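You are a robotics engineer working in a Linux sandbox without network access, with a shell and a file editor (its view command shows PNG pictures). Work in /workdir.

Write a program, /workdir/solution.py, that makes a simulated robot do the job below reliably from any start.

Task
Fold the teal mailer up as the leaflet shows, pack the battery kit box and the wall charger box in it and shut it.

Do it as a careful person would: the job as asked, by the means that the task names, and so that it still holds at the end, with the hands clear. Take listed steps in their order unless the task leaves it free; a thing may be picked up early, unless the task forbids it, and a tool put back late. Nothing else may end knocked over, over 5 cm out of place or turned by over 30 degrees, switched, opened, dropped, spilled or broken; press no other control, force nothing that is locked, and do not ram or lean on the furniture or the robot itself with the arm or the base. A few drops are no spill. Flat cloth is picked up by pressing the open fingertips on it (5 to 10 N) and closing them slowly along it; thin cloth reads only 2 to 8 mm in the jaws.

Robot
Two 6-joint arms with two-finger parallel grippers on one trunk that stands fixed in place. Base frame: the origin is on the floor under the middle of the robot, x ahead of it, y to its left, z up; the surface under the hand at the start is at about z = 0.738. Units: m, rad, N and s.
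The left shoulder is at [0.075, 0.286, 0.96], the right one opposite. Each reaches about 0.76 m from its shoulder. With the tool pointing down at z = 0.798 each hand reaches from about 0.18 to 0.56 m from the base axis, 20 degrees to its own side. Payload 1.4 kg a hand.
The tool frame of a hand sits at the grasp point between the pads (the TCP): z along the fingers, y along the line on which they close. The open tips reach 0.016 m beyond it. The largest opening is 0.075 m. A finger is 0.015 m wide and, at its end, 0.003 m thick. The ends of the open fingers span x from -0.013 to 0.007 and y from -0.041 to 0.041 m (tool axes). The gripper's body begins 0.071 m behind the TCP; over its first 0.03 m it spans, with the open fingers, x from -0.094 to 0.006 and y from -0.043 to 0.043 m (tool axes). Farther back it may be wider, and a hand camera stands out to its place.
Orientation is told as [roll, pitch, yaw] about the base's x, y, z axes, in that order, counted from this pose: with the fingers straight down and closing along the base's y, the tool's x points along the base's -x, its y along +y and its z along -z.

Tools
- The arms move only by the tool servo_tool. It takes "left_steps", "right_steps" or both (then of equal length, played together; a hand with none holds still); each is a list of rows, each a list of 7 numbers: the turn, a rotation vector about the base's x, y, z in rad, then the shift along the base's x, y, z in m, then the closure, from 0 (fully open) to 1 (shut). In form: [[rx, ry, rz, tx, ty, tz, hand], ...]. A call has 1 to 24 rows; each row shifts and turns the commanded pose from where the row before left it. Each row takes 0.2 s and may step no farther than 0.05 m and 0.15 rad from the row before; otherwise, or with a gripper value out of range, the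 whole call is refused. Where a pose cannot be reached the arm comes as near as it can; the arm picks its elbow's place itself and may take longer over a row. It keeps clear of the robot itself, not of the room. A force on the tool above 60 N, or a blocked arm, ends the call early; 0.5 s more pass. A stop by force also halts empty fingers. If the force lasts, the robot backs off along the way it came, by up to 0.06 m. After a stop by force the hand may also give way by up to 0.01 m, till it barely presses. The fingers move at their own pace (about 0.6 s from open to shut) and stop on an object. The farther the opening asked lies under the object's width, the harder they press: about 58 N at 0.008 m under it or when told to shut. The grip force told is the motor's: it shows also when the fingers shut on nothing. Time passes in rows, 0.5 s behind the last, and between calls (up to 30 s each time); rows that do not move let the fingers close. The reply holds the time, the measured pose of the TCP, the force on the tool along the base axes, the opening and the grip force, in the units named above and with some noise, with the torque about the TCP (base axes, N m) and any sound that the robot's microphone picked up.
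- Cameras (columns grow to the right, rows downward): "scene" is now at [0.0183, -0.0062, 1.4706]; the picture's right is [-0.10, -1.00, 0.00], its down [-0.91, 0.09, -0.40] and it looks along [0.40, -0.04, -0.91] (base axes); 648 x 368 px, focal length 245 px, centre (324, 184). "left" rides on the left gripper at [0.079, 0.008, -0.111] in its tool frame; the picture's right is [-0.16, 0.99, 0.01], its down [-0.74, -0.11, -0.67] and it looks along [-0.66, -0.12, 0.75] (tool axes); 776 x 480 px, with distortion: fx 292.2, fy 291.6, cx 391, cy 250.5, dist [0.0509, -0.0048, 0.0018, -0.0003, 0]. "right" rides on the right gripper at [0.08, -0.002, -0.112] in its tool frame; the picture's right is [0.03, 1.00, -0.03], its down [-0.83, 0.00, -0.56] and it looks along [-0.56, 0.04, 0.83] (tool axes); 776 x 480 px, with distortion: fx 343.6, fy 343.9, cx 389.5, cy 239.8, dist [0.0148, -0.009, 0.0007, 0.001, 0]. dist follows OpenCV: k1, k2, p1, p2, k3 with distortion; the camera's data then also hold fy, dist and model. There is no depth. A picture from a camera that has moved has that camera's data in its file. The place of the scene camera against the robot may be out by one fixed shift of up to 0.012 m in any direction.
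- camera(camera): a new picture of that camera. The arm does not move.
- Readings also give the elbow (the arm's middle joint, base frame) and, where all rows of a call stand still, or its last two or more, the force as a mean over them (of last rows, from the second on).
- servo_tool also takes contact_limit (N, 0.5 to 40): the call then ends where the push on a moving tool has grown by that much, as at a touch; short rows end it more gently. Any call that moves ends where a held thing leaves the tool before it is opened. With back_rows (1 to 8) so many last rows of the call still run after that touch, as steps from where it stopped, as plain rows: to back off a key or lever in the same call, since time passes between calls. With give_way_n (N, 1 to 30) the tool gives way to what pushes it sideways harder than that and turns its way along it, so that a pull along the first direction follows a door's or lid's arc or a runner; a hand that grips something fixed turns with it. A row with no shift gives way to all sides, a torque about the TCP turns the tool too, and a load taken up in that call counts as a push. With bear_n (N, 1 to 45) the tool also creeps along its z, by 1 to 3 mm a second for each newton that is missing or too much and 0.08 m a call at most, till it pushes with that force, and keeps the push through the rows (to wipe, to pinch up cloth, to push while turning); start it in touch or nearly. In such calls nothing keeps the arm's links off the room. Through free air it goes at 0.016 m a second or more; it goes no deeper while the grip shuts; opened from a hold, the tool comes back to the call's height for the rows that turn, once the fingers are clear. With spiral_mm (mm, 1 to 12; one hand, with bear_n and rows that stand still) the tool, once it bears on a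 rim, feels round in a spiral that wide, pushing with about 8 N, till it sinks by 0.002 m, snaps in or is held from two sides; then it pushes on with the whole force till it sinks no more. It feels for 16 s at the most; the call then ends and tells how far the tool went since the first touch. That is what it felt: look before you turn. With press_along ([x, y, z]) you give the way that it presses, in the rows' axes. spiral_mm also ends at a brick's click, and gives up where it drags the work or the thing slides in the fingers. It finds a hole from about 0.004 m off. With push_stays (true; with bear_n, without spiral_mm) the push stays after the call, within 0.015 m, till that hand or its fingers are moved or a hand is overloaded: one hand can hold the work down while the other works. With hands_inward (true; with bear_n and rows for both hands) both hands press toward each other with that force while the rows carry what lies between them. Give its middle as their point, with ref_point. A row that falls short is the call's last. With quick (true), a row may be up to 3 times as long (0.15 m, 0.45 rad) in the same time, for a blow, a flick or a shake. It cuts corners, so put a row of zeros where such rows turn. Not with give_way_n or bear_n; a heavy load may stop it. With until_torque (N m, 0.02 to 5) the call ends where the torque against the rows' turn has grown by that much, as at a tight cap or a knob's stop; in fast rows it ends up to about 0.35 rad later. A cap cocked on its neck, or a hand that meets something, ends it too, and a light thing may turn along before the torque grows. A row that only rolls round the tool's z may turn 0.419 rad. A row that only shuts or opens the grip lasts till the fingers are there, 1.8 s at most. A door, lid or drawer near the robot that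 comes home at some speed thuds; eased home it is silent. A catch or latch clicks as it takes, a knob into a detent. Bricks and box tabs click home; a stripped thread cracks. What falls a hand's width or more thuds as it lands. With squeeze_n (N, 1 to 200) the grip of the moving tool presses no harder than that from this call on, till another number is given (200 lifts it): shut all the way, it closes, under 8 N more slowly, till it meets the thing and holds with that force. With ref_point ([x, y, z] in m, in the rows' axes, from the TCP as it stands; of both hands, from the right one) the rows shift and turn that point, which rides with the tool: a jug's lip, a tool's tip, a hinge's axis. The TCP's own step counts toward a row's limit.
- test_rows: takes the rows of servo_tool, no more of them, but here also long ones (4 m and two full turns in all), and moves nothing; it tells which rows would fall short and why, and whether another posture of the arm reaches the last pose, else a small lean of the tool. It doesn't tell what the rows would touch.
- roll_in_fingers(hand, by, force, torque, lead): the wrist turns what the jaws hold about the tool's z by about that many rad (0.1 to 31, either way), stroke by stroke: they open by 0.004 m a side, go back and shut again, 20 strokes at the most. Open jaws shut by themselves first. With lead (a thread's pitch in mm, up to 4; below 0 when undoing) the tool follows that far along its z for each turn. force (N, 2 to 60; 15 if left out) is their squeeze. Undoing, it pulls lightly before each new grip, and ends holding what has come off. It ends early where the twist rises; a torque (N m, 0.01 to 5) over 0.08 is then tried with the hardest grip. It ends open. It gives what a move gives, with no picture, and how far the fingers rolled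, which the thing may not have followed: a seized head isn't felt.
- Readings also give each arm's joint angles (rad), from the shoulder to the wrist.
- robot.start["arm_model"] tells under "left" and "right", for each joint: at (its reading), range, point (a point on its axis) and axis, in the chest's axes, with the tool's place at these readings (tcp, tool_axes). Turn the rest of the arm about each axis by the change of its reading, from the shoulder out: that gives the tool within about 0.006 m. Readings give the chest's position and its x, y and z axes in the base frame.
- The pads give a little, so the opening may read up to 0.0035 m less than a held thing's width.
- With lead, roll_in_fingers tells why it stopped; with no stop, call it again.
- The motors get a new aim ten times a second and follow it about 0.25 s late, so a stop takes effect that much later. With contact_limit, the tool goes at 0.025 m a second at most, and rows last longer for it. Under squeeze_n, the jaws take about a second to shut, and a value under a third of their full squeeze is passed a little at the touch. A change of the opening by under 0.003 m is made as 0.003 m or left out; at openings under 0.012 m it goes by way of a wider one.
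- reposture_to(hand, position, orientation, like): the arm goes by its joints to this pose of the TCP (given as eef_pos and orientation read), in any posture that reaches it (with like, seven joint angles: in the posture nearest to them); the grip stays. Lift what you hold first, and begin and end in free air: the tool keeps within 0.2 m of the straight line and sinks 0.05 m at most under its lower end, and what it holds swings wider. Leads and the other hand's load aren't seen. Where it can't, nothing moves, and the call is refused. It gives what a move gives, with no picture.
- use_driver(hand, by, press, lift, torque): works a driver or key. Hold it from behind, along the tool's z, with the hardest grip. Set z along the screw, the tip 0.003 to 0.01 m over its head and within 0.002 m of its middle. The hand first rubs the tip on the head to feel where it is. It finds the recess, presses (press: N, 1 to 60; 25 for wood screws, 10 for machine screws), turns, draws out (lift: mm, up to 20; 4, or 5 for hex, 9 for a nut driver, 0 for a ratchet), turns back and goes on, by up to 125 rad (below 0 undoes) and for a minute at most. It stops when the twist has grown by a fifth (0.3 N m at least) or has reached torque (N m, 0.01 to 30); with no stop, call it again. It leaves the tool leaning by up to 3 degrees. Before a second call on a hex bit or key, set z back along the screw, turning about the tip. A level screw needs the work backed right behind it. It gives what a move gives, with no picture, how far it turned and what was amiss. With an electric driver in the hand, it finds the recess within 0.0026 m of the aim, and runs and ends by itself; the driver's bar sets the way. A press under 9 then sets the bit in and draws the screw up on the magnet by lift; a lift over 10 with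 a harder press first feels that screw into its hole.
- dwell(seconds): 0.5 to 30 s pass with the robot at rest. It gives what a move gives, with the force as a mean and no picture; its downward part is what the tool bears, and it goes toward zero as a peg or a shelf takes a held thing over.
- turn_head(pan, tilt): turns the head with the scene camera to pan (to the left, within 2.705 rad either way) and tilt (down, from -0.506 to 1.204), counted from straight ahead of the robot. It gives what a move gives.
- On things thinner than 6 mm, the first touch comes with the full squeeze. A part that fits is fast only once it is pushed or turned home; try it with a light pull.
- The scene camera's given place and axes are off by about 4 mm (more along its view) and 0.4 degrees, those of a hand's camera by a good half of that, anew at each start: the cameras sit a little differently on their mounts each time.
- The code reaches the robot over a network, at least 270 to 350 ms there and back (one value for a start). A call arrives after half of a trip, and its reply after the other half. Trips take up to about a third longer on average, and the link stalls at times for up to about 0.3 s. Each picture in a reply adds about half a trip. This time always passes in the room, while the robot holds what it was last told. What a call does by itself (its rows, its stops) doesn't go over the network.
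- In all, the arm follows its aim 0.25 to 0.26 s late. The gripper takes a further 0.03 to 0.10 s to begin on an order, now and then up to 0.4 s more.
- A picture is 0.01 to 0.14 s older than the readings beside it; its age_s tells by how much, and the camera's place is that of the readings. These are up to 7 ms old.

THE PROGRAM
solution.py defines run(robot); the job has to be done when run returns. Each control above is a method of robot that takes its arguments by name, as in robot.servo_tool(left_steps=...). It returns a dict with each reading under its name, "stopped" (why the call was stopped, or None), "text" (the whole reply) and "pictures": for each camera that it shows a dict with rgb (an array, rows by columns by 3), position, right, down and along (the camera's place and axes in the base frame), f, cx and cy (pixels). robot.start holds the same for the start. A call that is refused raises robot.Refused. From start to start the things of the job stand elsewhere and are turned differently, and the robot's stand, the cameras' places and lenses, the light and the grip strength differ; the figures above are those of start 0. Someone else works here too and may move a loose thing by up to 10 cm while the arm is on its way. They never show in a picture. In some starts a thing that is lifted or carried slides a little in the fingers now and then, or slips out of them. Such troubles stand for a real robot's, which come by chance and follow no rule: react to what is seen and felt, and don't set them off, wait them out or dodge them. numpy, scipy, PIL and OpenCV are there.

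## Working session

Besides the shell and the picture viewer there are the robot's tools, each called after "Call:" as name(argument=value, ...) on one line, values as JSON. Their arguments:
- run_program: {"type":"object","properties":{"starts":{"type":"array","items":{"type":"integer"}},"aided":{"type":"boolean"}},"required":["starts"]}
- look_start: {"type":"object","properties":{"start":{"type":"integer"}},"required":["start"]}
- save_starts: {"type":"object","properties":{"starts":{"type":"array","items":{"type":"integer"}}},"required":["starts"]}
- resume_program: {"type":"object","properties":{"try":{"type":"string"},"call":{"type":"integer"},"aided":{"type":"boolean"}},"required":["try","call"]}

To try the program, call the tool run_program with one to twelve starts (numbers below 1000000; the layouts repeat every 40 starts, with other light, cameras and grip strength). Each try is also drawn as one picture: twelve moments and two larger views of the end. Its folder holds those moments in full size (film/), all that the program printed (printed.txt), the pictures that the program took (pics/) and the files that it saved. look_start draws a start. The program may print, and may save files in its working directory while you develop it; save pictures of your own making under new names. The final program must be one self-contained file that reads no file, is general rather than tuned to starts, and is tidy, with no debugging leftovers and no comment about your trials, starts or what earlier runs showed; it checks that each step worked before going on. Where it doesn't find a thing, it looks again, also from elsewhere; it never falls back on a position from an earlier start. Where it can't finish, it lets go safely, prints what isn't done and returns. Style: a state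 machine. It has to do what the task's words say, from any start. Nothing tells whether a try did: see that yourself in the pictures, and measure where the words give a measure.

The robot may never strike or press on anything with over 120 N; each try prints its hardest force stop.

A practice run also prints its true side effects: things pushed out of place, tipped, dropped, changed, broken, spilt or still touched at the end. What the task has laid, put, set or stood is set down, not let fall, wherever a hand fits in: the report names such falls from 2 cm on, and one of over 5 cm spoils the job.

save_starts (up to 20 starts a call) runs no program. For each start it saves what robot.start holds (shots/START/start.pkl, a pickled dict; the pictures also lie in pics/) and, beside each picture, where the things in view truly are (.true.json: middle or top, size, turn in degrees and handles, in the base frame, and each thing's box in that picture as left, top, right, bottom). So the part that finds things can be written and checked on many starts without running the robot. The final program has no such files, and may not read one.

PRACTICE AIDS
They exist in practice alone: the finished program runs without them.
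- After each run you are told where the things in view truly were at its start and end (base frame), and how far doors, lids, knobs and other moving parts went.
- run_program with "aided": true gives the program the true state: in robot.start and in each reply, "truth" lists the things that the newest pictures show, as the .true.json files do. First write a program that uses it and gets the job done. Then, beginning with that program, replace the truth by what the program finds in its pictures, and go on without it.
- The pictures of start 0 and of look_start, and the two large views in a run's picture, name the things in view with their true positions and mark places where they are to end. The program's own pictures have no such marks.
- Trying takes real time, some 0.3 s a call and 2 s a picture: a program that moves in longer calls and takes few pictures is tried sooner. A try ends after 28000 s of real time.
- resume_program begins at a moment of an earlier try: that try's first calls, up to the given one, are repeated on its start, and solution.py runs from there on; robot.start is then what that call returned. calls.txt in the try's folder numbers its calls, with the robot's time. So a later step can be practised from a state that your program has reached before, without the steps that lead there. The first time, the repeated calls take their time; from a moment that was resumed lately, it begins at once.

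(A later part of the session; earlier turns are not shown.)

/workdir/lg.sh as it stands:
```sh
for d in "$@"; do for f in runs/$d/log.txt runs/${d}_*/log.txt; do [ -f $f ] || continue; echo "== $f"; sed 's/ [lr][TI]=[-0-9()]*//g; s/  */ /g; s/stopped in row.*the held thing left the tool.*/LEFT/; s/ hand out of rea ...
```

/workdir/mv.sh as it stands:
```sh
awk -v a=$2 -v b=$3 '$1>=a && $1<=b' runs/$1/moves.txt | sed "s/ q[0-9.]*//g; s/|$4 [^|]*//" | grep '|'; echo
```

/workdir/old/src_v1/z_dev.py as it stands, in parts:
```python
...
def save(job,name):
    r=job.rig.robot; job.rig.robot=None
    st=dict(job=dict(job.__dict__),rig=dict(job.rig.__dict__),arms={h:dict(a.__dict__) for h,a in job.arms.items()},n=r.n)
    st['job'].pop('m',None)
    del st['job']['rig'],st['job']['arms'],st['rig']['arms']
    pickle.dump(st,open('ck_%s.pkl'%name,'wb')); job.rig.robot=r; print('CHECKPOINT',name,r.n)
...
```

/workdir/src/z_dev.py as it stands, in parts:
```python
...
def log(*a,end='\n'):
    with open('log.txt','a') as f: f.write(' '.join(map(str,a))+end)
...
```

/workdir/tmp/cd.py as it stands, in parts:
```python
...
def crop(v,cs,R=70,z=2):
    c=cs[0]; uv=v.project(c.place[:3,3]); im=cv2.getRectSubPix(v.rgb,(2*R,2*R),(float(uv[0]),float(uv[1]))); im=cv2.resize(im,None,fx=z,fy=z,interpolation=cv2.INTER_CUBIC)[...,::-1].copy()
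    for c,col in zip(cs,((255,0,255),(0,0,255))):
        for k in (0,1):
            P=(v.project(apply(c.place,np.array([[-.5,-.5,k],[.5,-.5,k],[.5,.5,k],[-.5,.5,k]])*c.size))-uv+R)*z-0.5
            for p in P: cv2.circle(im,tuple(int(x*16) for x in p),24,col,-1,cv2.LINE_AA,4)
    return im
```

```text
truly, at the start (base frame, m): teal mailer middle [0.4, 0.192, 0.741], turned -95.0 degrees; battery kit box middle [0.56, -0.074, 0.749], turned 154.0 degrees; teal mailer inside top [0.404, 0.192, 0.743], turned -95.0 degrees; wall charger box middle [0.361, -0.144, 0.753], turned -142.0 degrees; lens ring middle [0.413, -0.432, 0.755], turned -120.0 degrees; loudspeaker middle [0.452, -0.46, 0.757], turned -120.0 degrees; lens ring middle [0.436, -0.393, 0.755], turned -120.0 degrees; sim reader middle [0.479, -0.415, 0.757], turned -120.0 degrees; teal mailer front wall middle [0.299, 0.201, 0.741], turned to 0.0 degrees (shut 90.0, open 0.0); charging coil middle [0.501, -0.506, 0.755], turned -120.0 degrees; teal mailer left front ear middle [0.311, 0.335, 0.741], turned to -0.0 degrees (shut 90.0, open 0.0); camera module middle [0.465, -0.343, 0.757], turned -120.0 degrees; parts carrier middle [0.499, -0.403, 0.748], turned -120.0 degrees; phone battery pack middle [0.537, -0.443, 0.758], turned -120.0 degrees; teal mailer left outer wall middle [0.412, 0.335, 0.741], turned to 0.0 degrees (shut 90.0, open 0.0); teal mailer left wall top middle [0.415, 0.372, 0.741], turned to 0.0 degrees (shut 90.0, open 0.0)
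truly, at the end (base frame, m): lens ring middle [0.413, -0.432, 0.755], turned -120.0 degrees; loudspeaker middle [0.452, -0.46, 0.757], turned -120.0 degrees; lens ring middle [0.436, -0.393, 0.755], turned -120.0 degrees; sim reader middle [0.479, -0.415, 0.757], turned -120.0 degrees; charging coil middle [0.501, -0.506, 0.755], turned -120.0 degrees; yellow cloth middle [0.454, 0.657, 0.758], its own corners [[0.538, 0.667, 0.746], [0.486, 0.607, 0.742], [0.368, 0.638, 0.74], [0.418, 0.77, 0.742]], 29% lying open; camera module middle [0.465, -0.343, 0.757], turned -120.0 degrees; parts carrier middle [0.499, -0.403, 0.748], turned -120.0 degrees; vibration motor middle [0.506, -0.369, 0.757], turned -120.0 degrees; phone battery pack middle [0.537, -0.443, 0.758], turned -120.0 degrees; camera module middle [0.489, -0.303, 0.757], turned -120.0 degrees; earpiece middle [0.53, -0.328, 0.757], turned -120.0 degrees; charging port board middle [0.567, -0.393, 0.757], turned -120.0 degrees; teal mailer left wall top middle [0.412, 0.166, 0.81], turned to 89.2 degrees (shut 90.0, open 0.0); teal mailer left outer wall middle [0.412, 0.169, 0.776], turned to 89.6 degrees (shut 90.0, open 0.0); teal mailer left lid wing middle [0.413, 0.158, 0.782], turned to 89.1 degrees (shut 90.0, open 0.0)
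truly, parts that move: teal mailer front wall turns from 90 (shut) to 0 (open) degrees: 0 at the start, 0 to 146.8 on the way, 89.2 at the end; teal mailer left front ear turns from 90 (shut) to 0 (open) degrees: -0 at the start, -23.3 to 157.5 on the way, 89.6 at the end; teal mailer left outer wall turns from 90 (shut) to 0 (open) degrees: 0 at the start, -1.3 to 92.1 on the way, 89.6 at the end; teal mailer left wall top turns from 90 (shut) to 0 (open) degrees: 0 at the start, -0.5 to 93.2 on the way, 89.2 at the end; teal mailer left inner wall turns from 90 (shut) to 0 (open) degrees: 0 at the start, 0 to 123.2 on the way, 90.2 at the end; teal mailer back wall turns from 90 (shut) to 0 (open) degrees: -0 at the start, -0 to 104.6 on the way, 91.1 at the end; teal mailer left back ear turns from 90 (shut) to 0 (open) degrees: 0 at the start, -23.3 to 152.2 on the way, 89.6 at the end; teal mailer right outer wall turns from 90 (shut) to 0 (open) degrees: 0 at the start, -0.7 to 90.4 on the way, 89.6 at the end

start 167: the program ran to its end; ended at 1636 s after 717 calls; force stops 0; side effects: none; picture: runs/200_start167/film.png
truly, at the start (base frame, m): teal mailer middle [0.438, 0.148, 0.75], turned -71.0 degrees; battery kit box middle [0.616, -0.101, 0.757], turned 77.0 degrees; teal mailer inside top [0.442, 0.149, 0.751], turned -71.0 degrees; wall charger box middle [0.403, -0.141, 0.761], turned -179.0 degrees; teal mailer right front ear middle [0.387, -0.012, 0.75], turned to -0.0 degrees (shut 90.0, open 0.0); teal mailer front wall middle [0.343, 0.115, 0.75], turned to 0.0 degrees (shut 90.0, open 0.0); teal mailer left front ear middle [0.3, 0.243, 0.75], turned to -0.0 degrees (shut 90.0, open 0.0); teal mailer left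 outer wall middle [0.392, 0.283, 0.75], turned to 0.0 degrees (shut 90.0, open 0.0); teal mailer right wall top middle [0.497, -0.023, 0.75], turned to 0.0 degrees (shut 90.0, open 0.0); teal mailer right inner wall middle [0.509, -0.059, 0.75], turned to 0.0 degrees (shut 90.0, open 0.0); teal mailer right outer wall middle [0.484, 0.012, 0.75], turned to 0.0 degrees (shut 90.0, open 0.0); teal mailer left wall top middle [0.38, 0.319, 0.75], turned to 0.0 degrees (shut 90.0, open 0.0); camera module middle [0.485, -0.263, 0.765], turned -91.0 degrees; teal mailer left inner wall middle [0.368, 0.354, 0.75], turned to 0.0 degrees (shut 90.0, open 0.0); camera module middle [0.484, -0.314, 0.765], turned -91.0 degrees; earpiece middle [0.539, -0.264, 0.765], turned -91.0 degrees
truly, at the end (base frame, m): yellow cloth middle [0.417, 0.679, 0.767], its own corners [[0.5, 0.699, 0.755], [0.454, 0.633, 0.751], [0.334, 0.651, 0.749], [0.369, 0.788, 0.751]], 29% lying open; lens ring middle [0.482, -0.429, 0.763], turned -91.0 degrees; lens ring middle [0.483, -0.378, 0.763], turned -91.0 degrees; loudspeaker middle [0.537, -0.434, 0.765], turned -91.0 degrees; camera module middle [0.484, -0.314, 0.765], turned -91.0 degrees; sim reader middle [0.538, -0.376, 0.765], turned -91.0 degrees; teal mailer left wall top middle [0.411, 0.175, 0.819], turned to 86.7 degrees (shut 90.0, open 0.0); camera module middle [0.485, -0.263, 0.765], turned -91.0 degrees; teal mailer left outer wall middle [0.411, 0.178, 0.785], turned to 89.6 degrees (shut 90.0, open 0.0); vibration motor middle [0.538, -0.317, 0.764], turned -91.0 degrees; parts carrier middle [0.551, -0.353, 0.756], turned -91.0 degrees; teal mailer left inner wall middle [0.412, 0.171, 0.785], turned to 92.6 degrees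 (shut 90.0, open 0.0); teal mailer left lid wing middle [0.412, 0.167, 0.791], turned to 89.1 degrees (shut 90.0, open 0.0); charging coil middle [0.61, -0.451, 0.762], turned -91.0 degrees; earpiece middle [0.539, -0.264, 0.765], turned -91.0 degrees; phone battery pack middle [0.611, -0.371, 0.765], turned -91.0 degrees
truly, parts that move: teal mailer right front ear turns from 90 (shut) to 0 (open) degrees: -0 at the start, -16.1 to 158.6 on the way, 89.6 at the end; teal mailer front wall turns from 90 (shut) to 0 (open) degrees: 0 at the start, 0 to 144.1 on the way, 89.3 at the end; teal mailer left front ear turns from 90 (shut) to 0 (open) degrees: -0 at the start, -16.1 to 157.6 on the way, 89.6 at the end; teal mailer left outer wall turns from 90 (shut) to 0 (open) degrees: 0 at the start, -4.9 to 94.1 on the way, 89.6 at the end; teal mailer right wall top turns from 90 (shut) to 0 (open) degrees: 0 at the start, -0.3 to 98.2 on the way, 93.9 at the end; teal mailer right inner wall turns from 90 (shut) to 0 (open) degrees: 0 at the start, 0 to 111.3 on the way, 86.5 at the end; teal mailer right outer wall turns from 90 (shut) to 0 (open) degrees: 0 at the start, -1.6 to 90.4 on the way, 89.7 at the end; teal mailer left wall top turns from 90 (shut) to 0 (open) degrees: 0 at the start, -0.4 to 91.9 on the way, 86.7 at the end

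start 168: the program ran to its end; ended at 1596 s after 645 calls; force stops 0; side effects: none; picture: runs/200_start168/film.png
truly, at the start (base frame, m): teal mailer middle [0.423, 0.217, 0.74], turned -103.0 degrees; battery kit box middle [0.3, -0.073, 0.749], turned 81.0 degrees; teal mailer inside top [0.427, 0.216, 0.742], turned -103.0 degrees; wall charger box middle [0.523, -0.101, 0.753], turned -1.0 degrees; teal mailer front wall middle [0.325, 0.239, 0.74], turned to 0.0 degrees (shut 90.0, open 0.0); lens ring middle [0.453, -0.441, 0.753], turned -100.0 degrees; lens ring middle [0.462, -0.391, 0.753], turned -100.0 degrees; teal mailer right front ear middle [0.296, 0.107, 0.74], turned to -0.0 degrees (shut 90.0, open 0.0); loudspeaker middle [0.507, -0.455, 0.755], turned -100.0 degrees; sim reader middle [0.517, -0.399, 0.755], turned -100.0 degrees; teal mailer right outer wall middle [0.392, 0.077, 0.74], turned to 0.0 degrees (shut 90.0, open 0.0); camera module middle [0.473, -0.328, 0.755], turned -100.0 degrees; teal mailer left front ear middle [0.356, 0.371, 0.74], turned to -0.0 degrees (shut 90.0, open 0.0); teal mailer right wall top middle [0.383, 0.04, 0.74], turned to 0.0 degrees (shut 90.0, open 0.0); parts carrier middle [0.534, -0.378, 0.747], turned -100.0 degrees; teal mailer back wall middle [0.522, 0.195, 0.74], turned to -0.0 degrees (shut 90.0, open 0.0)
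truly, at the end (base frame, m): lens ring middle [0.453, -0.441, 0.753], turned -100.0 degrees; lens ring middle [0.462, -0.391, 0.753], turned -100.0 degrees; loudspeaker middle [0.507, -0.455, 0.755], turned -100.0 degrees; camera module middle [0.473, -0.328, 0.755], turned -100.0 degrees; sim reader middle [0.517, -0.399, 0.755], turned -100.0 degrees; yellow cloth middle [0.501, 0.682, 0.755], its own corners [[0.585, 0.691, 0.744], [0.531, 0.631, 0.741], [0.414, 0.666, 0.74], [0.471, 0.796, 0.74]], 29% lying open; teal mailer left wall top middle [0.402, 0.177, 0.81], turned to 89.7 degrees (shut 90.0, open 0.0); vibration motor middle [0.528, -0.34, 0.755], turned -100.0 degrees; parts carrier middle [0.534, -0.378, 0.747], turned -100.0 degrees; camera module middle [0.482, -0.278, 0.755], turned -100.0 degrees; charging coil middle [0.579, -0.484, 0.753], turned -100.0 degrees; teal mailer left outer wall middle [0.402, 0.181, 0.775], turned to 89.6 degrees (shut 90.0, open 0.0); teal mailer left inner wall middle [0.402, 0.174, 0.776], turned to 90.6 degrees (shut 90.0, open 0.0); teal mailer left lid wing middle [0.402, 0.17, 0.781], turned to 88.1 degrees (shut 90.0, open 0.0); phone frame middle [0.336, -0.832, 0.751], turned -99.0 degrees; phone battery pack middle [0.592, -0.405, 0.755], turned -100.0 degrees
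truly, parts that move: teal mailer front wall turns from 90 (shut) to 0 (open) degrees: 0 at the start, 0 to 145.6 on the way, 89.3 at the end; teal mailer right front ear turns from 90 (shut) to 0 (open) degrees: -0 at the start, -19.3 to 158.1 on the way, 89.6 at the end; teal mailer right outer wall turns from 90 (shut) to 0 (open) degrees: 0 at the start, -1.4 to 90.4 on the way, 89.6 at the end; teal mailer left front ear turns from 90 (shut) to 0 (open) degrees: -0 at the start, -19.3 to 157.5 on the way, 89.6 at the end; teal mailer right wall top turns from 90 (shut) to 0 (open) degrees: 0 at the start, -0.3 to 88 on the way, 86.6 at the end; teal mailer back wall turns from 90 (shut) to 0 (open) degrees: -0 at the start, -0 to 103.4 on the way, 91 at the end; teal mailer left inner wall turns from 90 (shut) to 0 (open) degrees: 0 at the start, 0 to 124.6 on the way, 90.6 at the end; teal mailer left wall top turns from 90 (shut) to 0 (open) degrees: 0 at the start, -0.5 to 92.9 on the way, 89.7 at the end

start 169: the program ran to its end; ended at 1670 s after 722 calls; force stops 0; side effects: none; picture: runs/200_start169/film.png
truly, at the start (base frame, m): teal mailer middle [0.447, 0.158, 0.743], turned -133.0 degrees; battery kit box middle [0.364, -0.176, 0.751], turned -142.0 degrees; teal mailer inside top [0.45, 0.156, 0.745], turned -133.0 degrees; wall charger box middle [0.612, -0.173, 0.755], turned 112.0 degrees; teal mailer front wall middle [0.374, 0.227, 0.743], turned to 0.0 degrees (shut 90.0, open 0.0); teal mailer right front ear middle [0.282, 0.129, 0.743], turned to -0.0 degrees (shut 90.0, open 0.0); teal mailer right inner wall middle [0.297, 0.0, 0.743], turned to 0.0 degrees (shut 90.0, open 0.0); teal mailer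 right outer wall middle [0.349, 0.054, 0.743], turned to 0.0 degrees (shut 90.0, open 0.0); teal mailer right wall top middle [0.323, 0.027, 0.743], turned to 0.0 degrees (shut 90.0, open 0.0); teal mailer right back ear middle [0.427, -0.008, 0.743], turned to 0.0 degrees (shut 90.0, open 0.0); teal mailer left front ear middle [0.467, 0.325, 0.743], turned to -0.0 degrees (shut 90.0, open 0.0); teal mailer right lid wing middle [0.509, -0.07, 0.743], turned to 0.0 degrees (shut 90.0, open 0.0); teal mailer left outer wall middle [0.545, 0.262, 0.743], turned to 0.0 degrees (shut 90.0, open 0.0); teal mailer back wall middle [0.521, 0.089, 0.743], turned to -0.0 degrees (shut 90.0, open 0.0); teal mailer left wall top middle [0.571, 0.29, 0.743], turned to 0.0 degrees (shut 90.0, open 0.0); teal mailer left back ear middle [0.612, 0.188, 0.743], turned to 0.0 degrees (shut 90.0, open 0.0)
truly, at the end (base frame, m): lens ring middle [0.426, -0.456, 0.756], turned -125.0 degrees; loudspeaker middle [0.464, -0.488, 0.758], turned -125.0 degrees; lens ring middle [0.452, -0.418, 0.756], turned -125.0 degrees; sim reader middle [0.494, -0.445, 0.758], turned -125.0 degrees; charging coil middle [0.511, -0.538, 0.756], turned -125.0 degrees; camera module middle [0.486, -0.371, 0.758], turned -125.0 degrees; yellow cloth middle [0.489, 0.638, 0.761], its own corners [[0.577, 0.646, 0.746], [0.53, 0.583, 0.743], [0.4, 0.615, 0.743], [0.441, 0.763, 0.743]], 32% lying open; parts carrier middle [0.516, -0.435, 0.749], turned -125.0 degrees; vibration motor middle [0.525, -0.401, 0.758], turned -125.0 degrees; phone battery pack middle [0.552, -0.479, 0.759], turned -125.0 degrees; camera module middle [0.512, -0.333, 0.758], turned -125.0 degrees; earpiece middle [0.553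, -0.362, 0.758], turned -125.0 degrees; teal mailer left wall top middle [0.427, 0.183, 0.812], turned to 91.4 degrees (shut 90.0, open 0.0); charging port board middle [0.586, -0.431, 0.758], turned -125.0 degrees; teal mailer left outer wall middle [0.427, 0.186, 0.778], turned to 89.6 degrees (shut 90.0, open 0.0); teal mailer left inner wall middle [0.428, 0.18, 0.778], turned to 89.0 degrees (shut 90.0, open 0.0)
truly, parts that move: teal mailer front wall turns from 90 (shut) to 0 (open) degrees: 0 at the start, 0 to 146.1 on the way, 89.2 at the end; teal mailer right front ear turns from 90 (shut) to 0 (open) degrees: -0 at the start, -21.9 to 157.8 on the way, 89.6 at the end; teal mailer right inner wall turns from 90 (shut) to 0 (open) degrees: 0 at the start, 0 to 134.5 on the way, 100 at the end; teal mailer right outer wall turns from 90 (shut) to 0 (open) degrees: 0 at the start, -0.4 to 90.4 on the way, 89.7 at the end; teal mailer right wall top turns from 90 (shut) to 0 (open) degrees: 0 at the start, -0.4 to 81.4 on the way, 79.3 at the end; teal mailer right back ear turns from 90 (shut) to 0 (open) degrees: 0 at the start, -27.8 to 153.9 on the way, 89.6 at the end; teal mailer left front ear turns from 90 (shut) to 0 (open) degrees: -0 at the start, -21.9 to 157.4 on the way, 89.6 at the end; teal mailer right lid wing turns from 90 (shut) to 0 (open) degrees: 0 at the start, 0 to 94.1 on the way, 89.2 at the end

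start 170: the program ran to its end; ended at 1759 s after 761 calls; force stops 0; side effects: none; picture: runs/200_start170/film.png
truly, at the start (base frame, m): teal mailer middle [0.311, 0.294, 0.744], turned -72.0 degrees; battery kit box middle [0.57, 0.053, 0.751], turned -151.0 degrees; teal mailer inside top [0.315, 0.295, 0.745], turned -72.0 degrees; wall charger box middle [0.454, 0.027, 0.756], turned -100.0 degrees; teal mailer left outer wall middle [0.267, 0.43, 0.744], turned to 0.0 degrees (shut 90.0, open 0.0); teal mailer back wall middle [0.407, 0.325, 0.744], turned to -0.0 degrees (shut 90.0, open 0.0); teal mailer left back ear middle [0.364, 0.453, 0.744], turned to 0.0 degrees (shut 90.0, open 0.0); teal mailer left wall top middle [0.255, 0.466, 0.744], turned to 0.0 degrees (shut 90.0, open 0.0); teal mailer front wall middle [0.216, 0.262, 0.744], turned to 0.0 degrees (shut 90.0, open 0.0); teal mailer left front ear middle [0.174, 0.391, 0.744], turned to -0.0 degrees (shut 90.0, open 0.0); teal mailer left inner wall middle [0.243, 0.501, 0.744], turned to 0.0 degrees (shut 90.0, open 0.0); teal mailer left lid wing middle [0.464, 0.474, 0.744], turned to 0.0 degrees (shut 90.0, open 0.0); teal mailer lid middle [0.502, 0.357, 0.744], turned to -0.0 degrees (shut 90.0, open 0.0); teal mailer right outer wall middle [0.356, 0.158, 0.744], turned to 0.0 degrees (shut 90.0, open 0.0); teal mailer right back ear middle [0.448, 0.197, 0.744], turned to 0.0 degrees (shut 90.0, open 0.0); teal mailer right front ear middle [0.259, 0.134, 0.744], turned to -0.0 degrees (shut 90.0, open 0.0)
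truly, at the end (base frame, m): yellow cloth middle [0.231, 0.806, 0.761], its own corners [[0.306, 0.846, 0.748], [0.279, 0.77, 0.745], [0.158, 0.757, 0.743], [0.157, 0.899, 0.745]], 29% lying open; teal mailer left wall top middle [0.413, 0.162, 0.813], turned to 89.2 degrees (shut 90.0, open 0.0); teal mailer left outer wall middle [0.414, 0.165, 0.778], turned to 89.6 degrees (shut 90.0, open 0.0); teal mailer left inner wall middle [0.413, 0.159, 0.779], turned to 91.1 degrees (shut 90.0, open 0.0); teal mailer left lid wing middle [0.413, 0.155, 0.785], turned to 88.1 degrees (shut 90.0, open 0.0)
truly, parts that move: teal mailer left outer wall turns from 90 (shut) to 0 (open) degrees: 0 at the start, -6.1 to 91.3 on the way, 89.6 at the end; teal mailer back wall turns from 90 (shut) to 0 (open) degrees: -0 at the start, -0 to 104.6 on the way, 91.1 at the end; teal mailer left back ear turns from 90 (shut) to 0 (open) degrees: 0 at the start, -22.8 to 152.9 on the way, 89.6 at the end; teal mailer left wall top turns from 90 (shut) to 0 (open) degrees: 0 at the start, -0.4 to 92.7 on the way, 89.2 at the end; teal mailer front wall turns from 90 (shut) to 0 (open) degrees: 0 at the start, 0 to 147.8 on the way, 89.3 at the end; teal mailer left front ear turns from 90 (shut) to 0 (open) degrees: -0 at the start, -26.5 to 157.5 on the way, 89.6 at the end; teal mailer left inner wall turns from 90 (shut) to 0 (open) degrees: 0 at the start, 0 to 123.4 on the way, 91.1 at the end; teal mailer left lid wing turns from 90 (shut) to 0 (open) degrees: 0 at the start, 0 to 96.2 on the way, 88.1 at the end

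start 171: the program ran to its end; ended at 1351 s after 593 calls; force stops 1, the hardest at 67 N; side effects: none; picture: runs/200_start171/film.png
truly, at the start (base frame, m): teal mailer middle [0.377, 0.043, 0.745], turned -93.0 degrees; battery kit box middle [0.283, -0.308, 0.754], turned -103.0 degrees; teal mailer inside top [0.381, 0.043, 0.747], turned -93.0 degrees; wall charger box middle [0.588, -0.278, 0.758], turned -14.0 degrees; camera module middle [0.398, -0.458, 0.761], turned -107.0 degrees; teal mailer front wall middle [0.276, 0.049, 0.745], turned to 0.0 degrees (shut 90.0, open 0.0); teal mailer right inner wall middle [0.364, -0.174, 0.745], turned to 0.0 degrees (shut 90.0, open 0.0); earpiece middle [0.444, -0.472, 0.76], turned -107.0 degrees; camera module middle [0.384, -0.505, 0.761], turned -107.0 degrees; teal mailer right front ear middle [0.27, -0.085, 0.745], turned to -0.0 degrees (shut 90.0, open 0.0); teal mailer right wall top middle [0.366, -0.137, 0.745], turned to 0.0 degrees (shut 90.0, open 0.0); teal mailer left front ear middle [0.286, 0.184, 0.745], turned to -0.0 degrees (shut 90.0, open 0.0); vibration motor middle [0.429, -0.521, 0.76], turned -107.0 degrees; logic board middle [0.509, -0.482, 0.76], turned -107.0 degrees; teal mailer right outer wall middle [0.369, -0.099, 0.745], turned to 0.0 degrees (shut 90.0, open 0.0); teal mailer left outer wall middle [0.386, 0.186, 0.745], turned to 0.0 degrees (shut 90.0, open 0.0)
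truly, at the end (base frame, m): camera module middle [0.384, -0.505, 0.761], turned -107.0 degrees; lens ring middle [0.366, -0.564, 0.759], turned -107.0 degrees; camera module middle [0.398, -0.458, 0.761], turned -107.0 degrees; lens ring middle [0.351, -0.611, 0.759], turned -107.0 degrees; vibration motor middle [0.429, -0.521, 0.76], turned -107.0 degrees; sim reader middle [0.412, -0.576, 0.76], turned -107.0 degrees; earpiece middle [0.444, -0.472, 0.76], turned -107.0 degrees; loudspeaker middle [0.396, -0.629, 0.76], turned -107.0 degrees; parts carrier middle [0.43, -0.558, 0.752], turned -107.0 degrees; charging port board middle [0.495, -0.53, 0.76], turned -107.0 degrees; phone battery pack middle [0.476, -0.589, 0.761], turned -107.0 degrees; logic board middle [0.509, -0.482, 0.76], turned -107.0 degrees; yellow cloth middle [0.508, 0.515, 0.762], its own corners [[0.593, 0.517, 0.75], [0.534, 0.462, 0.746], [0.42, 0.506, 0.745], [0.485, 0.632, 0.747]], 29% lying open; charging coil middle [0.454, -0.663, 0.758], turned -107.0 degrees; teal mailer left wall top middle [0.401, 0.174, 0.814], turned to 90.8 degrees (shut 90.0, open 0.0); teal mailer left outer wall middle [0.401, 0.177, 0.78], turned to 89.6 degrees (shut 90.0, open 0.0)
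truly, parts that move: teal mailer front wall turns from 90 (shut) to 0 (open) degrees: 0 at the start, 0 to 149.6 on the way, 89.2 at the end; teal mailer right inner wall turns from 90 (shut) to 0 (open) degrees: 0 at the start, 0 to 109.1 on the way, 87.2 at the end; teal mailer right front ear turns from 90 (shut) to 0 (open) degrees: -0 at the start, -30.7 to 157.6 on the way, 89.6 at the end; teal mailer right wall top turns from 90 (shut) to 0 (open) degrees: 0 at the start, -0.4 to 94.4 on the way, 92.2 at the end; teal mailer left front ear turns from 90 (shut) to 0 (open) degrees: -0 at the start, -30.7 to 157.3 on the way, 89.6 at the end; teal mailer right outer wall turns from 90 (shut) to 0 (open) degrees: 0 at the start, -0.5 to 90.4 on the way, 89.6 at the end; teal mailer left outer wall turns from 90 (shut) to 0 (open) degrees: 0 at the start, -0.5 to 91.9 on the way, 89.6 at the end; teal mailer back wall turns from 90 (shut) to 0 (open) degrees: -0 at the start, -0 to 103.3 on the way, 91.1 at the end
```

```bash
cd /workdir; python3 sx.py 200
```

```text
start160 drag.l drag.l 198:lf.r rf.r drag.r rb.r drag.r cb.l cf.l cbe.l tfe.l cbe.r tfe.r ls.l ls.r sb.r 431:FS.l *cc 463:FS.r *cc tw.l tw.r tf.r 658:lw.l ?lW=72(88) lift_lid.r TUCK.l END done 723 real 1908 cpu 201 | 0.83 @430,71/5.3 lid=93 flap=90 lW=88
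start161 drag.l drag.l 195:lf.r drag.l drag.l rf.r drag.r rb.r cb.r cb.r cf.r cbe.l cbe.l tfe.l cbe.r tfe.r ls.l ls.r sb.l 480:FS.l *cc ll.r 523:FS.r *cc drag.l tw.l tw.r tf.r ?flap=137(73) 712:lw.l lift_lid.r crease_flap.l TUCK.r ?flap=105(89) END done 797 real 2116 cpu 222 | 0.78 @431,60/6.5 lid=91 flap=105(89) rW=82(89)
start162 drag.l drag.l 157:lf.r rf.r drag.r rb.l cb.r cf.r cbe.l tfe.l cbe.r cbe.r tfe.r ls.l ls.r sb.l 399:FS.l !![sides: finger has slipped off card] sb.l 440:FS.l *cc drag.l ll.r 497:FS.r *cc tw.l tw.r tf.r 664:lw.l TUCK.l END done 709 real 1983 cpu 211 | 0.81 lid=93 flap=90
start163 drag.l drag.l 161:lf.l rf.r drag.r rb.r cb.r cf.l cbe.l tfe.l cbe.r tfe.r ls.l ls.r sb.l 383:FS.l *cc 415:FS.r *cc tw.l tw.r tf.r 613:lw.l TUCK.r ?flap=105(89) END done 661 real 1792 cpu 170 | 0.80 lid=93 flap=105(89)
start164 drag.l 199:lf.l drag.l rf.r drag.r rb.r cb.r cf.r cbe.l tfe.l cbe.r cbe.r tfe.r ls.l ls.r sb.l 449:FS.l *cc 482:FS.r *cc drag.l tw.l tw.r tf.r 651:lw.l TUCK.r ?flap=105(88) END done 699 real 1872 cpu 170 | 0.79 lid=93 flap=105(88)
start165 drag.l 176:lf.l rf.l drag.r rb.r cb.l cf.r cbe.l tfe.l cbe.r tfe.r ls.l ls.r sb.r 398:FS.l *cc 435:FS.r *cc drag.l tw.l tw.r tf.r 607:lw.l TUCK.r ?flap=105(89) END done 651 real 1754 cpu 171 | 0.79 lid=92 flap=105(89)
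start166 drag.l 135:lf.r drag.l rf.r drag.r rb.r cb.r cf.r cbe.l tfe.l cbe.r tfe.r ls.l ls.r sb.l 372:FS.l *cc 402:FS.r *cc drag.l tw.l tw.r tf.r 593:lw.l TUCK.l ?flap=105(89) END done 636 real 1753 cpu 189 | 0.78 lid=93 flap=105(89)
start167 drag.l drag.l 159:lf.l drag.l rf.r drag.r rb.l cb.r cf.r cbe.l tfe.l cbe.r tfe.r ls.l ls.r sb.r 388:FS.l !![sides: finger has slipped off card] drag.l sf.l sb.r 465:FS.l *cc 496:FS.r *cc drag.l tw.l tw.r tf.r 669:lw.l ?lW=118(88) TUCK.l ?flap=105(89) END done 717 real 1956 cpu 229 | 0.79 lid=93 flap=105(89) lW=88
start168 drag.l 179:lf.l rf.r drag.r rb.r cb.r cf.r cbe.l tfe.l cbe.r tfe.r ls.l ls.r sb.r 398:FS.l *cc 428:FS.r *cc drag.l tw.l tw.r tf.r 598:lw.l TUCK.r ?flap=105(89) END done 645 real 1890 cpu 209 | 0.79 lid=93 flap=105(89)
start169 dc.r dc.r drag.l drag.l 218:lf.l rf.r drag.r rb.r cb.r cb.r cf.r cbe.l tfe.l cbe.r tfe.r ls.l ls.r sb.r 456:FS.l *cc 484:FS.r *cc tw.l tw.r tf.r drag.l 658:lw.l lift_lid.r TUCK.r ?flap=105(89) END done 722 real 1874 cpu 187 | 0.81 lid=93 flap=105(89)
start170 drag.l 178:lf.l !![walls: finger has slipped off card] drag.l lift_ear.l 233:lf.l drag.l rf.r drag.r rb.r cb.r cf.r cbe.l tfe.l 395:cbe.r(O11@1) cbe.r cbe.r tfe.r ls.l ls.r sb.l 504:FS.l *cc 535:FS.r *cc drag.l tw.l tw.r tf.r 716:lw.l TUCK.r ?flap=105(89) END done 761 real 2094 cpu 239 | 0.81 lid=94(91) flap=105(89)
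start171 119:lf.l rf.r drag.l rb.r cb.r cf.l cbe.l tfe.l cbe.r tfe.r ls.l ls.r sb.r 333:FS.l *cc 362:FS.r *cc tw.l tw.r tf.r !![flaps: (right hand): force on tool passed its limit at 67 N ] drag.r 544:lw.l TUCK.r ?flap=105(89) END done 593 real 1628 cpu 164 | 0.79 lid=93 flap=105(89)
```

```bash
cd /workdir; cat > tmp/ends.py <<'E'
import sys,glob
from PIL import Image, ImageDraw
ds=sorted(glob.glob('runs/%s_*'%RUN))
o=Image.new('RGB',(4*380,((len(ds)+3)//4)*190))
for i,d in enumerate(ds):
    key=lambda f:int(f.split('/')[-1].split('_')[0])
    for k,h in enumerate(('left','right')):
        f=sorted(glob.glob(d+'/pics/*_%s.png'%h),key=key)[-1]
        im=Image.open(f).crop((188,40,588,440)).resize((190,190)); ImageDraw.Draw(im).text((2,2),d[-3:]+' '+f.split('/')[-1][:-4],fill='red')
        o.paste(im,((i%4)*380+k*190,(i//4)*190))
o.save('tmp/a.png')
E
(echo "RUN=200"; cat tmp/ends.py) | python3 -; sh lg.sh 200_start171 | grep -n "twist_flap" -A6 | cut -c1-200; grep -n "def twist_flap" -A26 src/h_folds.py; sh mv.sh 200_start171 505 530 x | cut -c1-140; grep -h "PLAN twist_flap" runs/200*/log.txt runs/195*/log.txt | cut -d' ' -f4- | tr '\n' ';'
```

```text
26:503 PLAN twist_flap r[-15,36,22,26] l[-30,47,36]
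27- [515] stopped in row 1 (right hand): the force on the tool passed its limit at 67 N (the readings are from after the
28-!! flaps: stopped in row 1 (right hand): the force on the tool passed its limit at 67 N (the readings are from after the stop) > 0.77 @403,57/-1.7 flap=85 > 0.69
29-531 PLAN drag r[-31,46,38] > 0.70 @425,69/0.0
30-544 PLAN lead_wings l[61,11,33] r[61,9,33] > 0.80 @407,70/0.4 lid=48 lW=88 rW=87
31-562 PLAN tuck_flap r[10,25] l[15,0,20,38] > 0.79 lid=93 flap=105(89)
32-END done 593 real 1628 cpu 164
412:def twist_flap(m, pick, hand, goal=138):
413-    """Turn the flap as far as the wrist goes; from there the upper fingertip alone pushes it on."""
414-    lean, y = pick(-12, 10), pick(42, 28)
415-    states = (3, pick(22, 10)), (0, 45), (lean / 2, 65), (lean, 85), (lean, 100)
416-    *turned, last = twist(m, hand, "flap", (309, y), m.bent({"flap": 0, "lid": 90 - m.angles["back"]}),
417-                          (90, pick(22, 35), 0), [{"lid": lid, "flap": flap} for lid, flap in states])[:-2]
418-
419-    def pushed(angle, force, opening=40, lid=lean, **changes):
420-        now = m.bent({"lid": lid, "flap": angle})
421-        tips = pose(now.point("flap", 309, SIDE[hand] * y, -1.5), last.pose[:3, :3]) @ pose([0, SIDE[hand] * -opening / 2 * MM, 0])
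422-        return Stop(against(now, "flap", -1, tips, opening, finger=SIDE[hand]), opening, now.vector("flap", 0.3 * force, 0, force),
423-                    now, ("flap",), speed=0.05, **changes)
424-
425-    sprung = pushed(kept(goal), 0, lid=2)
426-    return [*turned, replace(last, pause=0), pushed(102, 4, 16), pushed(108, 4), pushed(goal - 14, 4.5), pushed(goal, 5, exact=True),
427-            pushed(105, 1, lid=lean / 2), sprung, sprung.shifted(-0.045 * last.pose[:3, 2])]
428-
429-
430-def lead_wings(m, pick, hand):
431-    """Together with the other hand: press the wings in and bring the lid down till they are between the side walls."""
432-    wing, inboard, tilts = hand + " wing", pick(62, 12), (pick(15, 30), pick(35, 30))
433-
434-    def stop(lid, angle, inward=3.0, down=3.0):
435-        now = m.bent({"lid": lid, "left wing": angle, "right wing": angle})
436-        spot = wing, 233, np.interp(lid, [55, 74], [130, 110])
437-        return astride(now, hand, ("lid", 254, inboard), spot, np.interp(lid, [0, 60], tilts),
438-                       force=now.vector(wing, 0, 0, inward) - down * EZ, touch=(wing, "flap", "lid"))
507 |l -32,104,44 e-2.4,-0.7,-2.8 F0,1,14 p0,0,-12 w8.9
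511 |l -32,104,44 e-2.2,-0.7,-3.1 F-1,2,15 p-1,0,-12 w8.9 |r 64,-32,177 e2.8,3.5,24.2 F-2,-1,10 p1,-0,-5 w40.8
512 |l -32,104,44 e-2.2,-0.7,-3.1 F0,-0,14 p-1,0,-12 w8.9 |r 66,-32,175 e4.9,4.2,21.4 F-2,-1,11 p2,-0,-8 w41.0
513 |l -32,104,44 e-2.2,-0.8,-3.1 F1,2,14 p-1,0,-12 w8.9 |r 67,-31,174 e5.7,4.6,20.6 F-2,-0,14 p3,-0,-11 w41.3
514 |l -32,104,44 e-2.2,-0.8,-3.0 F1,1,15 p-1,0,-12 w8.9 |r 67,-31,170 e6.1,4.5,17.0 F-1,-0,15 p4,-0,-13 w41.3
515 |l -28,105,46 e1.6,-0.3,-1.0 F-2,1,4 p-1,0,-12 w9.2 |r 57,-53,92 e-3.8,-17.3,-61.5 F-1,0,1 p4,-0,-15 w40.0
517 |l -34,99,43 e-4.4,-5.4,-1.9 F-2,1,13 p0,0,-10 w9.2 |r -21,-84,143 e0.2,5.1,1.3 F2,2,-2 p0,0,0 w51.8
519 |l -84,101,149 e1.8,-0.4,2.4 F0,-0,-1 p0,0,0 w44.3

r[-13,50,22,20] l[-29,44,36]  3s;r[-12,42,22,23] l[-30,43,35]  2s;r[-15,46,22,23] l[-30,45,39]  3s;r[-14,41,22,22] l[-30,45,36]  2s;r[-12,42,22,22] l[-30,43,35]  2s;r[-14,41,22,23] l[-30,46,37]  3s;r[-13,47,22,21] l[-30,46,36]  3s;r[-12,42,22,24] l[-33,44,34]  3s;r[-13,45,22,24] l[-29,44,36]  2s;r[-12,42,22,22] l[-29,44,37]  2s;r[-15,45,22,25] l[-29,44,36]  3s;r[-15,36,22,26] l[-30,47,36]  3s;r[-12,42,22,22] l[-30,44,36]  2s;r[-12,42,22,23] l[-31,44,36]  3s;r[-13,47,22,20] l[-30,45,36]  4s;r[-14,41,22,25] l[-30,44,36]  3s;r[-12,42,22,22] l[-30,45,36]  2s;r[-13,47,22,25] l[-32,45,35]  3s;r[-12,43,22,24] l[-31,44,36]  2s;r[-12,42,22,22] l[-28,45,38]  3s;r[-13,47,22,23] l[-31,43,35]  2s;r[-12,42,22,23] l[-30,44,36]  3s;r[-12,43,22,23] l[-31,43,36]  3s;r[-12,42,22,23] l[-30,43,36]  3s;
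```

View /workdir/tmp/a.png

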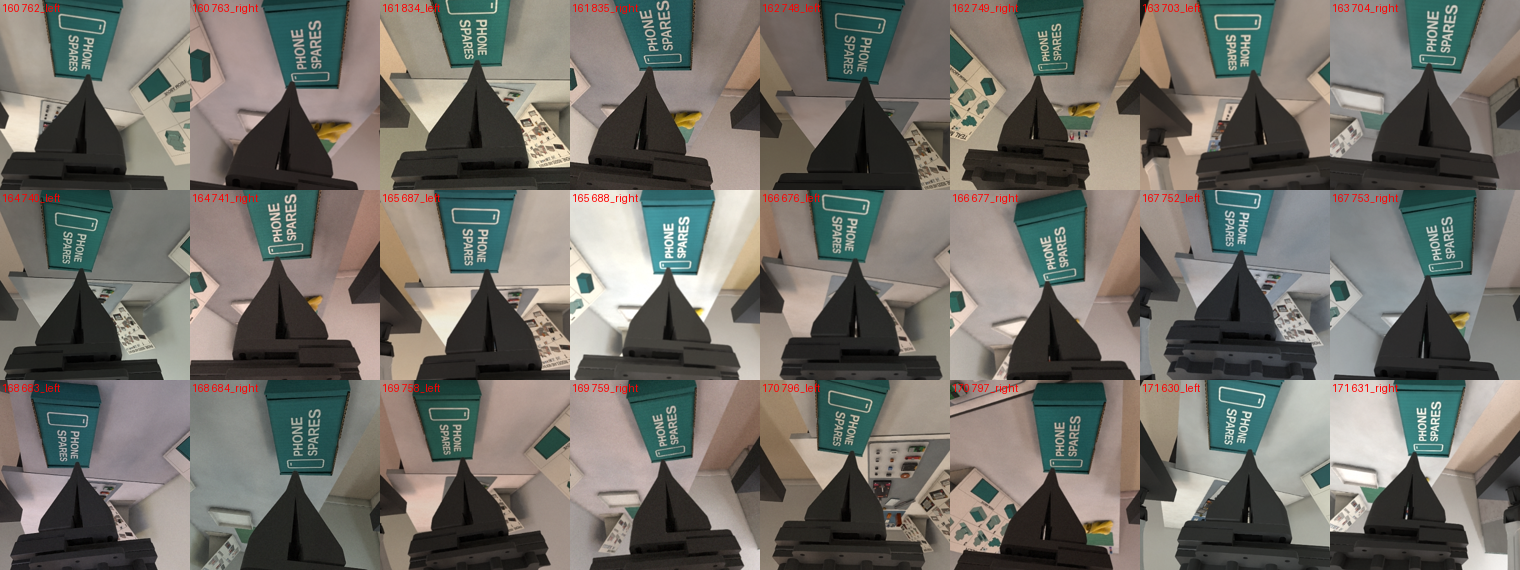

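```bash
cd /workdir; python3 - <<'E'
import glob,re,numpy as np
for d in sorted(glob.glob('runs/200_*')+glob.glob('runs/195_*')+glob.glob('runs/186_*')):
    L=open(d+'/log.txt').read().split('\n')
    for i,l in enumerate(L):
        if 'PLAN twist_flap' in l:
            a=int(l.split()[0]); h=l.split()[3][0]; s=next(x for x in L[i:] if ' saw ' in x); b=int(s.split()[0]); out=[]
            for m in open(d+'/moves.txt'):
                if a<int(m.split()[0])<b:
                    g=re.search(r'\|%s (\S+) e(\S+) F(\S+) p(\S+) w'%h,m)
                    if g and any(eval(g[4])): p=np.array(eval(g[4]),float); out.append('%.0fN:%.0f'%(np.linalg.norm(p),-np.array(eval(g[2]))@p/np.linalg.norm(p)))
            print(d[-3:],' '.join(out),re.findall(r'flap=\S+',s),end=' ;\n')
E
grep -h "passed its limit" -B3 runs/1[6-9]*_start*/log.txt | grep -v saw | grep "PLAN\|limit" | cut -c1-110 | grep -v "^In state"
```

```text
140 5N:-3 ['flap=74'] ;
141 5N:-1 ['flap=75'] ;
144 5N:20 9N:16 11N:-40 ['flap=75'] ;
145 5N:1 5N:-1 ['flap=78'] ;
146 5N:26 8N:22 11N:22 15N:20 17N:20 20N:32 ['flap=54'] ;
146 5N:20 8N:13 10N:-56 ['flap=77'] ;
147 5N:3 6N:1 ['flap=75'] ;
148 5N:-3 ['flap=78'] ;
149 5N:15 7N:2 9N:-48 ['flap=77'] ;
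150 5N:-5 ['flap=78'] ;
151 5N:-6 ['flap=77'] ;
153 5N:21 9N:12 10N:-50 ['flap=76'] ;
120 5N:1 ['flap=73'] ;
121 5N:-2 ['flap=77'] ;
130 5N:-0 ['flap=76'] ;
134 5N:-5 ['flap=80'] ;
142 5N:-1 ['flap=73'] ;
152 5N:11 7N:-3 ['flap=76'] ;
154 5N:-7 ['flap=78'] ;
155 5N:-2 ['flap=74'] ;
156 5N:-5 ['flap=76'] ;
157 5N:-2 ['flap=73'] ;
158 5N:8 6N:-0 ['flap=81'] ;
159 5N:-9 ['flap=79'] ;
160 5N:-3 ['flap=79'] ;
161 5N:-5 ['flap=137(73)'] ;
162 5N:-5 ['flap=81'] ;
163 5N:1 ['flap=74'] ;
164 5N:-1 ['flap=73'] ;
165 5N:-3 ['flap=75'] ;
166 5N:-5 ['flap=77'] ;
167 5N:-3 ['flap=77'] ;
168 5N:-4 ['flap=76'] ;
169 5N:-2 ['flap=75'] ;
170 5N:12 7N:4 8N:-52 ['flap=78'] ;
171 5N:23 8N:20 11N:18 14N:14 16N:-58 ['flap=85'] ;
469 PLAN stand_back r[184,127,24,16,68] l[-6,15,11,36,18]  10s
482 PLAN fold_side l[12,13,34,57] r[-12,35,45,26,12]  1s
   [505] stopped in row 14 (left hand): the force on the tool passed its limit at 62 N (the readings are from 
438 PLAN fold_side r[13,18,34,48]M4@19 l[-11,40,35,26,1] B4@24 13s
   [452] stopped in row 6 (left hand): the force on the tool passed its limit at 60 N (the readings are from a
499 PLAN lean_lid r[240,61,88,30,-36] l[-30,42,25]  0s
512 PLAN fold_side r[12,14,34,52]M3@19 l[-14,34,38,25,4] B5@24 8s
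   [526] stopped in row 6 (left hand): the force on the tool passed its limit at 60 N (the readings are from a
445 PLAN fold_side r[10,6,34,48]M4@5 l[-13,31,36,26,5] B5@24 16s
   [459] stopped in row 16 (left hand): the force on the tool passed its limit at 60 N (the readings are from 
491 PLAN lean_lid r[240,60,90,30,-35] l[-30,44,33]  0s
504 PLAN fold_side r[13,9,34,58]M5@19 l[-7,31,40,26,4] B5@24 16s
   [519] stopped in row 4 (left hand): the force on the tool passed its limit at 60 N (the readings are from a
```

```bash
cd /workdir; grep -n "def fold_side" -A48 src/h_folds.py; grep -n "def hold_inside" -A10 src/h_folds.py; grep -H "passed its limit" runs/1[6-9]*_start*/log.txt | grep -v "In state" | cut -c1-75; for x in "195_start152 450 460"; do :; done; grep -h "PLAN fold_side r" runs/200*/log.txt | cut -d' ' -f4- | tr '\n' ';'
```

```text
324:def fold_side(m, pick, hand):
325-    """Crease the outer wall with shut fingers near its top and let it spring back, so that the fingers are free to open.
326-
327-    Then one finger rolls the inner wall over while the other backs the outer."""
328-    outer, top, inner = side_parts(hand)[:3]
329-    side, x, first, last, lean = SIDE[hand], pick(12, 8), pick(18, 25), pick(34, 2), pick(55, 8)
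330-    touch = (outer, top, inner, hand + " front ear", hand + " back ear", "table")
331-
332-    def shape(up, over):
333-        return m.bent({outer: up, top: (crest := np.interp(over, [0, 45, 90, 145, 180], [0, 20, 55, 78, 85])), inner: over - crest})
334-
335-    def pushed(up, over, y, force, opening=0.0, roll=lean, **changes):
336-        now = shape(up, over)
337-        tips = tips_at(m, hand, now.point(inner, x, side * y), 0, np.interp(up, [0, 90], [first, last]), roll, -opening / 2)
338-        tips = against(now, inner, -1, tips, opening)
339-        tips[2, 3] = max(tips[2, 3], m.place[2, 3] + 0.002)
340-        return Stop(tips, opening, now.vector(inner, 0, 0, force), now, touch, speed=0.06, **changes)
341-
342-    def pinched(over, back, front, up=90, **changes):
343-        now = shape(up, over)
344-        a, b = now.point(outer, x, side * back, np.interp(over, [115, 145], [-4.5, -1.5])), now.point(inner, x, side * front, -1.5)
345-        tips = tips_at(m, hand, (a + b) / 2, 0, last, np.arcsin(unit(b - a)[2]) / DEG)
346-        return Stop(tips, np.linalg.norm(b - a) / MM, -3 * EZ, now, touch, speed=0.05, **changes)
347-
348-    def rolling(up, over):
349-        return [pushed(up, over, 227, 0, 70, 50), pushed((up + 87) / 2, over + 12, 227, 1.2, 70, 50),
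350-                pushed(87, max(62, over + 15), 227, 2, 70, 48, then="check_hold"), pushed(89, max(80, over + 18), 227, 2, 70, 42)]
351-
352-    up, over = m.angles[outer], m.angles[top] + m.angles[inner]
353-    if over > 85:
354-        around = pinched(over, 140, 225, up)
355-        around.force, around.opening = (0, 0, 0), min(around.opening + 10, WIDE)
356-        begin = [around.shifted(-back * around.pose[:3, 2], exact=back == 0.015) for back in (0.05, 0.015, 0)]
357-        begin.append(pinched(max(over - 10, 95), 138, 227, (up + 86) / 2))
358-    elif up >= 32:
359-        begin = rolling(up, over)
360-        begin[:0] = [begin[0].shifted(m.vector(inner, 0, 0, -back), exact=back < 0.02) for back in (0.035, 0.012)]
361-    else:
362-        under = pushed(up, over, 238, 0)
363-        under.pose[2, 3] = max(m.place[2, 3] + 0.0015, under.pose[2, 3] - 0.01)
364-        before = under.shifted(m.vector("base", 0, side * 0.026, 0))
365-        begin = [before.shifted(0.03 * EZ), before.shifted(0.011 * EZ, exact=True), replace(before, then="skim"), under,
366-                 pushed(0, 44, 228, 1), pushed(0, 56, 201, 2), *(pushed(angle, 52, 201, 2.5) for angle in (20, 42, 64)),
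367-                 pushed(84, 49, 202, 2.5, 0, 50), pushed(62, 42, 202, 1), pushed(38, 33, 204, 0), *rolling(40, 34)]
368-    return [*begin, pinched(105, 135, 230, 86), pinched(125, 131, 235, 86), pinched(140, 127, 240, 88),
369-            pinched(150, 123, 244, pause=1), *latch(shape(90, 180), hand, x, last)]
370-
371-
372-def hold_wall(m, pick, hand):
91:def hold_inside(m, pick, hand):
92-    return hold_down(m, hand, "base", pick(-12, 25), pick(35, 30), (pick(45, 60), pick(26, 20), pick(12, 30)))
93-
94-
95-def hold_side(m, pick, hand):
96-    return hold_down(m, hand, hand + " inner", pick(0, 15), pick(200, 10), (pick(85, 30), pick(35, 12), 0), WIDE, 31)
97-
98-
99-def hold_corner(diagonal, m, pick, hand):
100-    """Set the fingertips on the table in the corner between an ear and a side wall; two opposite corners cage the blank."""
101-    heading, tilt = pick(30, 110), pick(5, 22)
runs/180_start139/log.txt:   [505] stopped in row 14 (left hand): the force
runs/180_start92/log.txt:   [452] stopped in row 6 (left hand): the force o
runs/180_start96/log.txt:   [526] stopped in row 6 (left hand): the force o
runs/195_start152/log.txt:   [459] stopped in row 16 (left hand): the force
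runs/195_start155/log.txt:   [519] stopped in row 4 (left hand): the force 
r[7,17,34,54]M3@19 l[-6,43,44,26,1] B4@24 14s;r[6,18,34,49] l[-15,36,55,26,1] B3@24 3s;r[8,25,34,49]M4@5 l[-10,40,56,26,2] B3@24 20s;r[9,15,34,57] l[-11,28,37,27,5] B5@24 21s;r[7,19,34,49]M3@19 l[-12,39,34,27,0] B4@24 12s;r[13,15,34,47]M4@19 O3@2 l[-11,45,55,26,-2] B3@24 17s;r[12,15,34,49]M3@19 O5@2 l[-14,35,36,26,4] B5@24 19s;r[12,16,34,49]M4@19 l[-14,34,35,26,4] B4@24 9s;r[10,5,34,49]M4@5 O4@2 l[-23,36,0,20,9] B5@24 15s;r[12,6,34,48]M4@5 l[-13,27,29,26,7] B6@24 11s;r[8,14,36,56] l[7,56,99,13,-16] B6@24 13s;r[12,16,34,55] l[-9,41,47,25,1] B5@24 20s;
```

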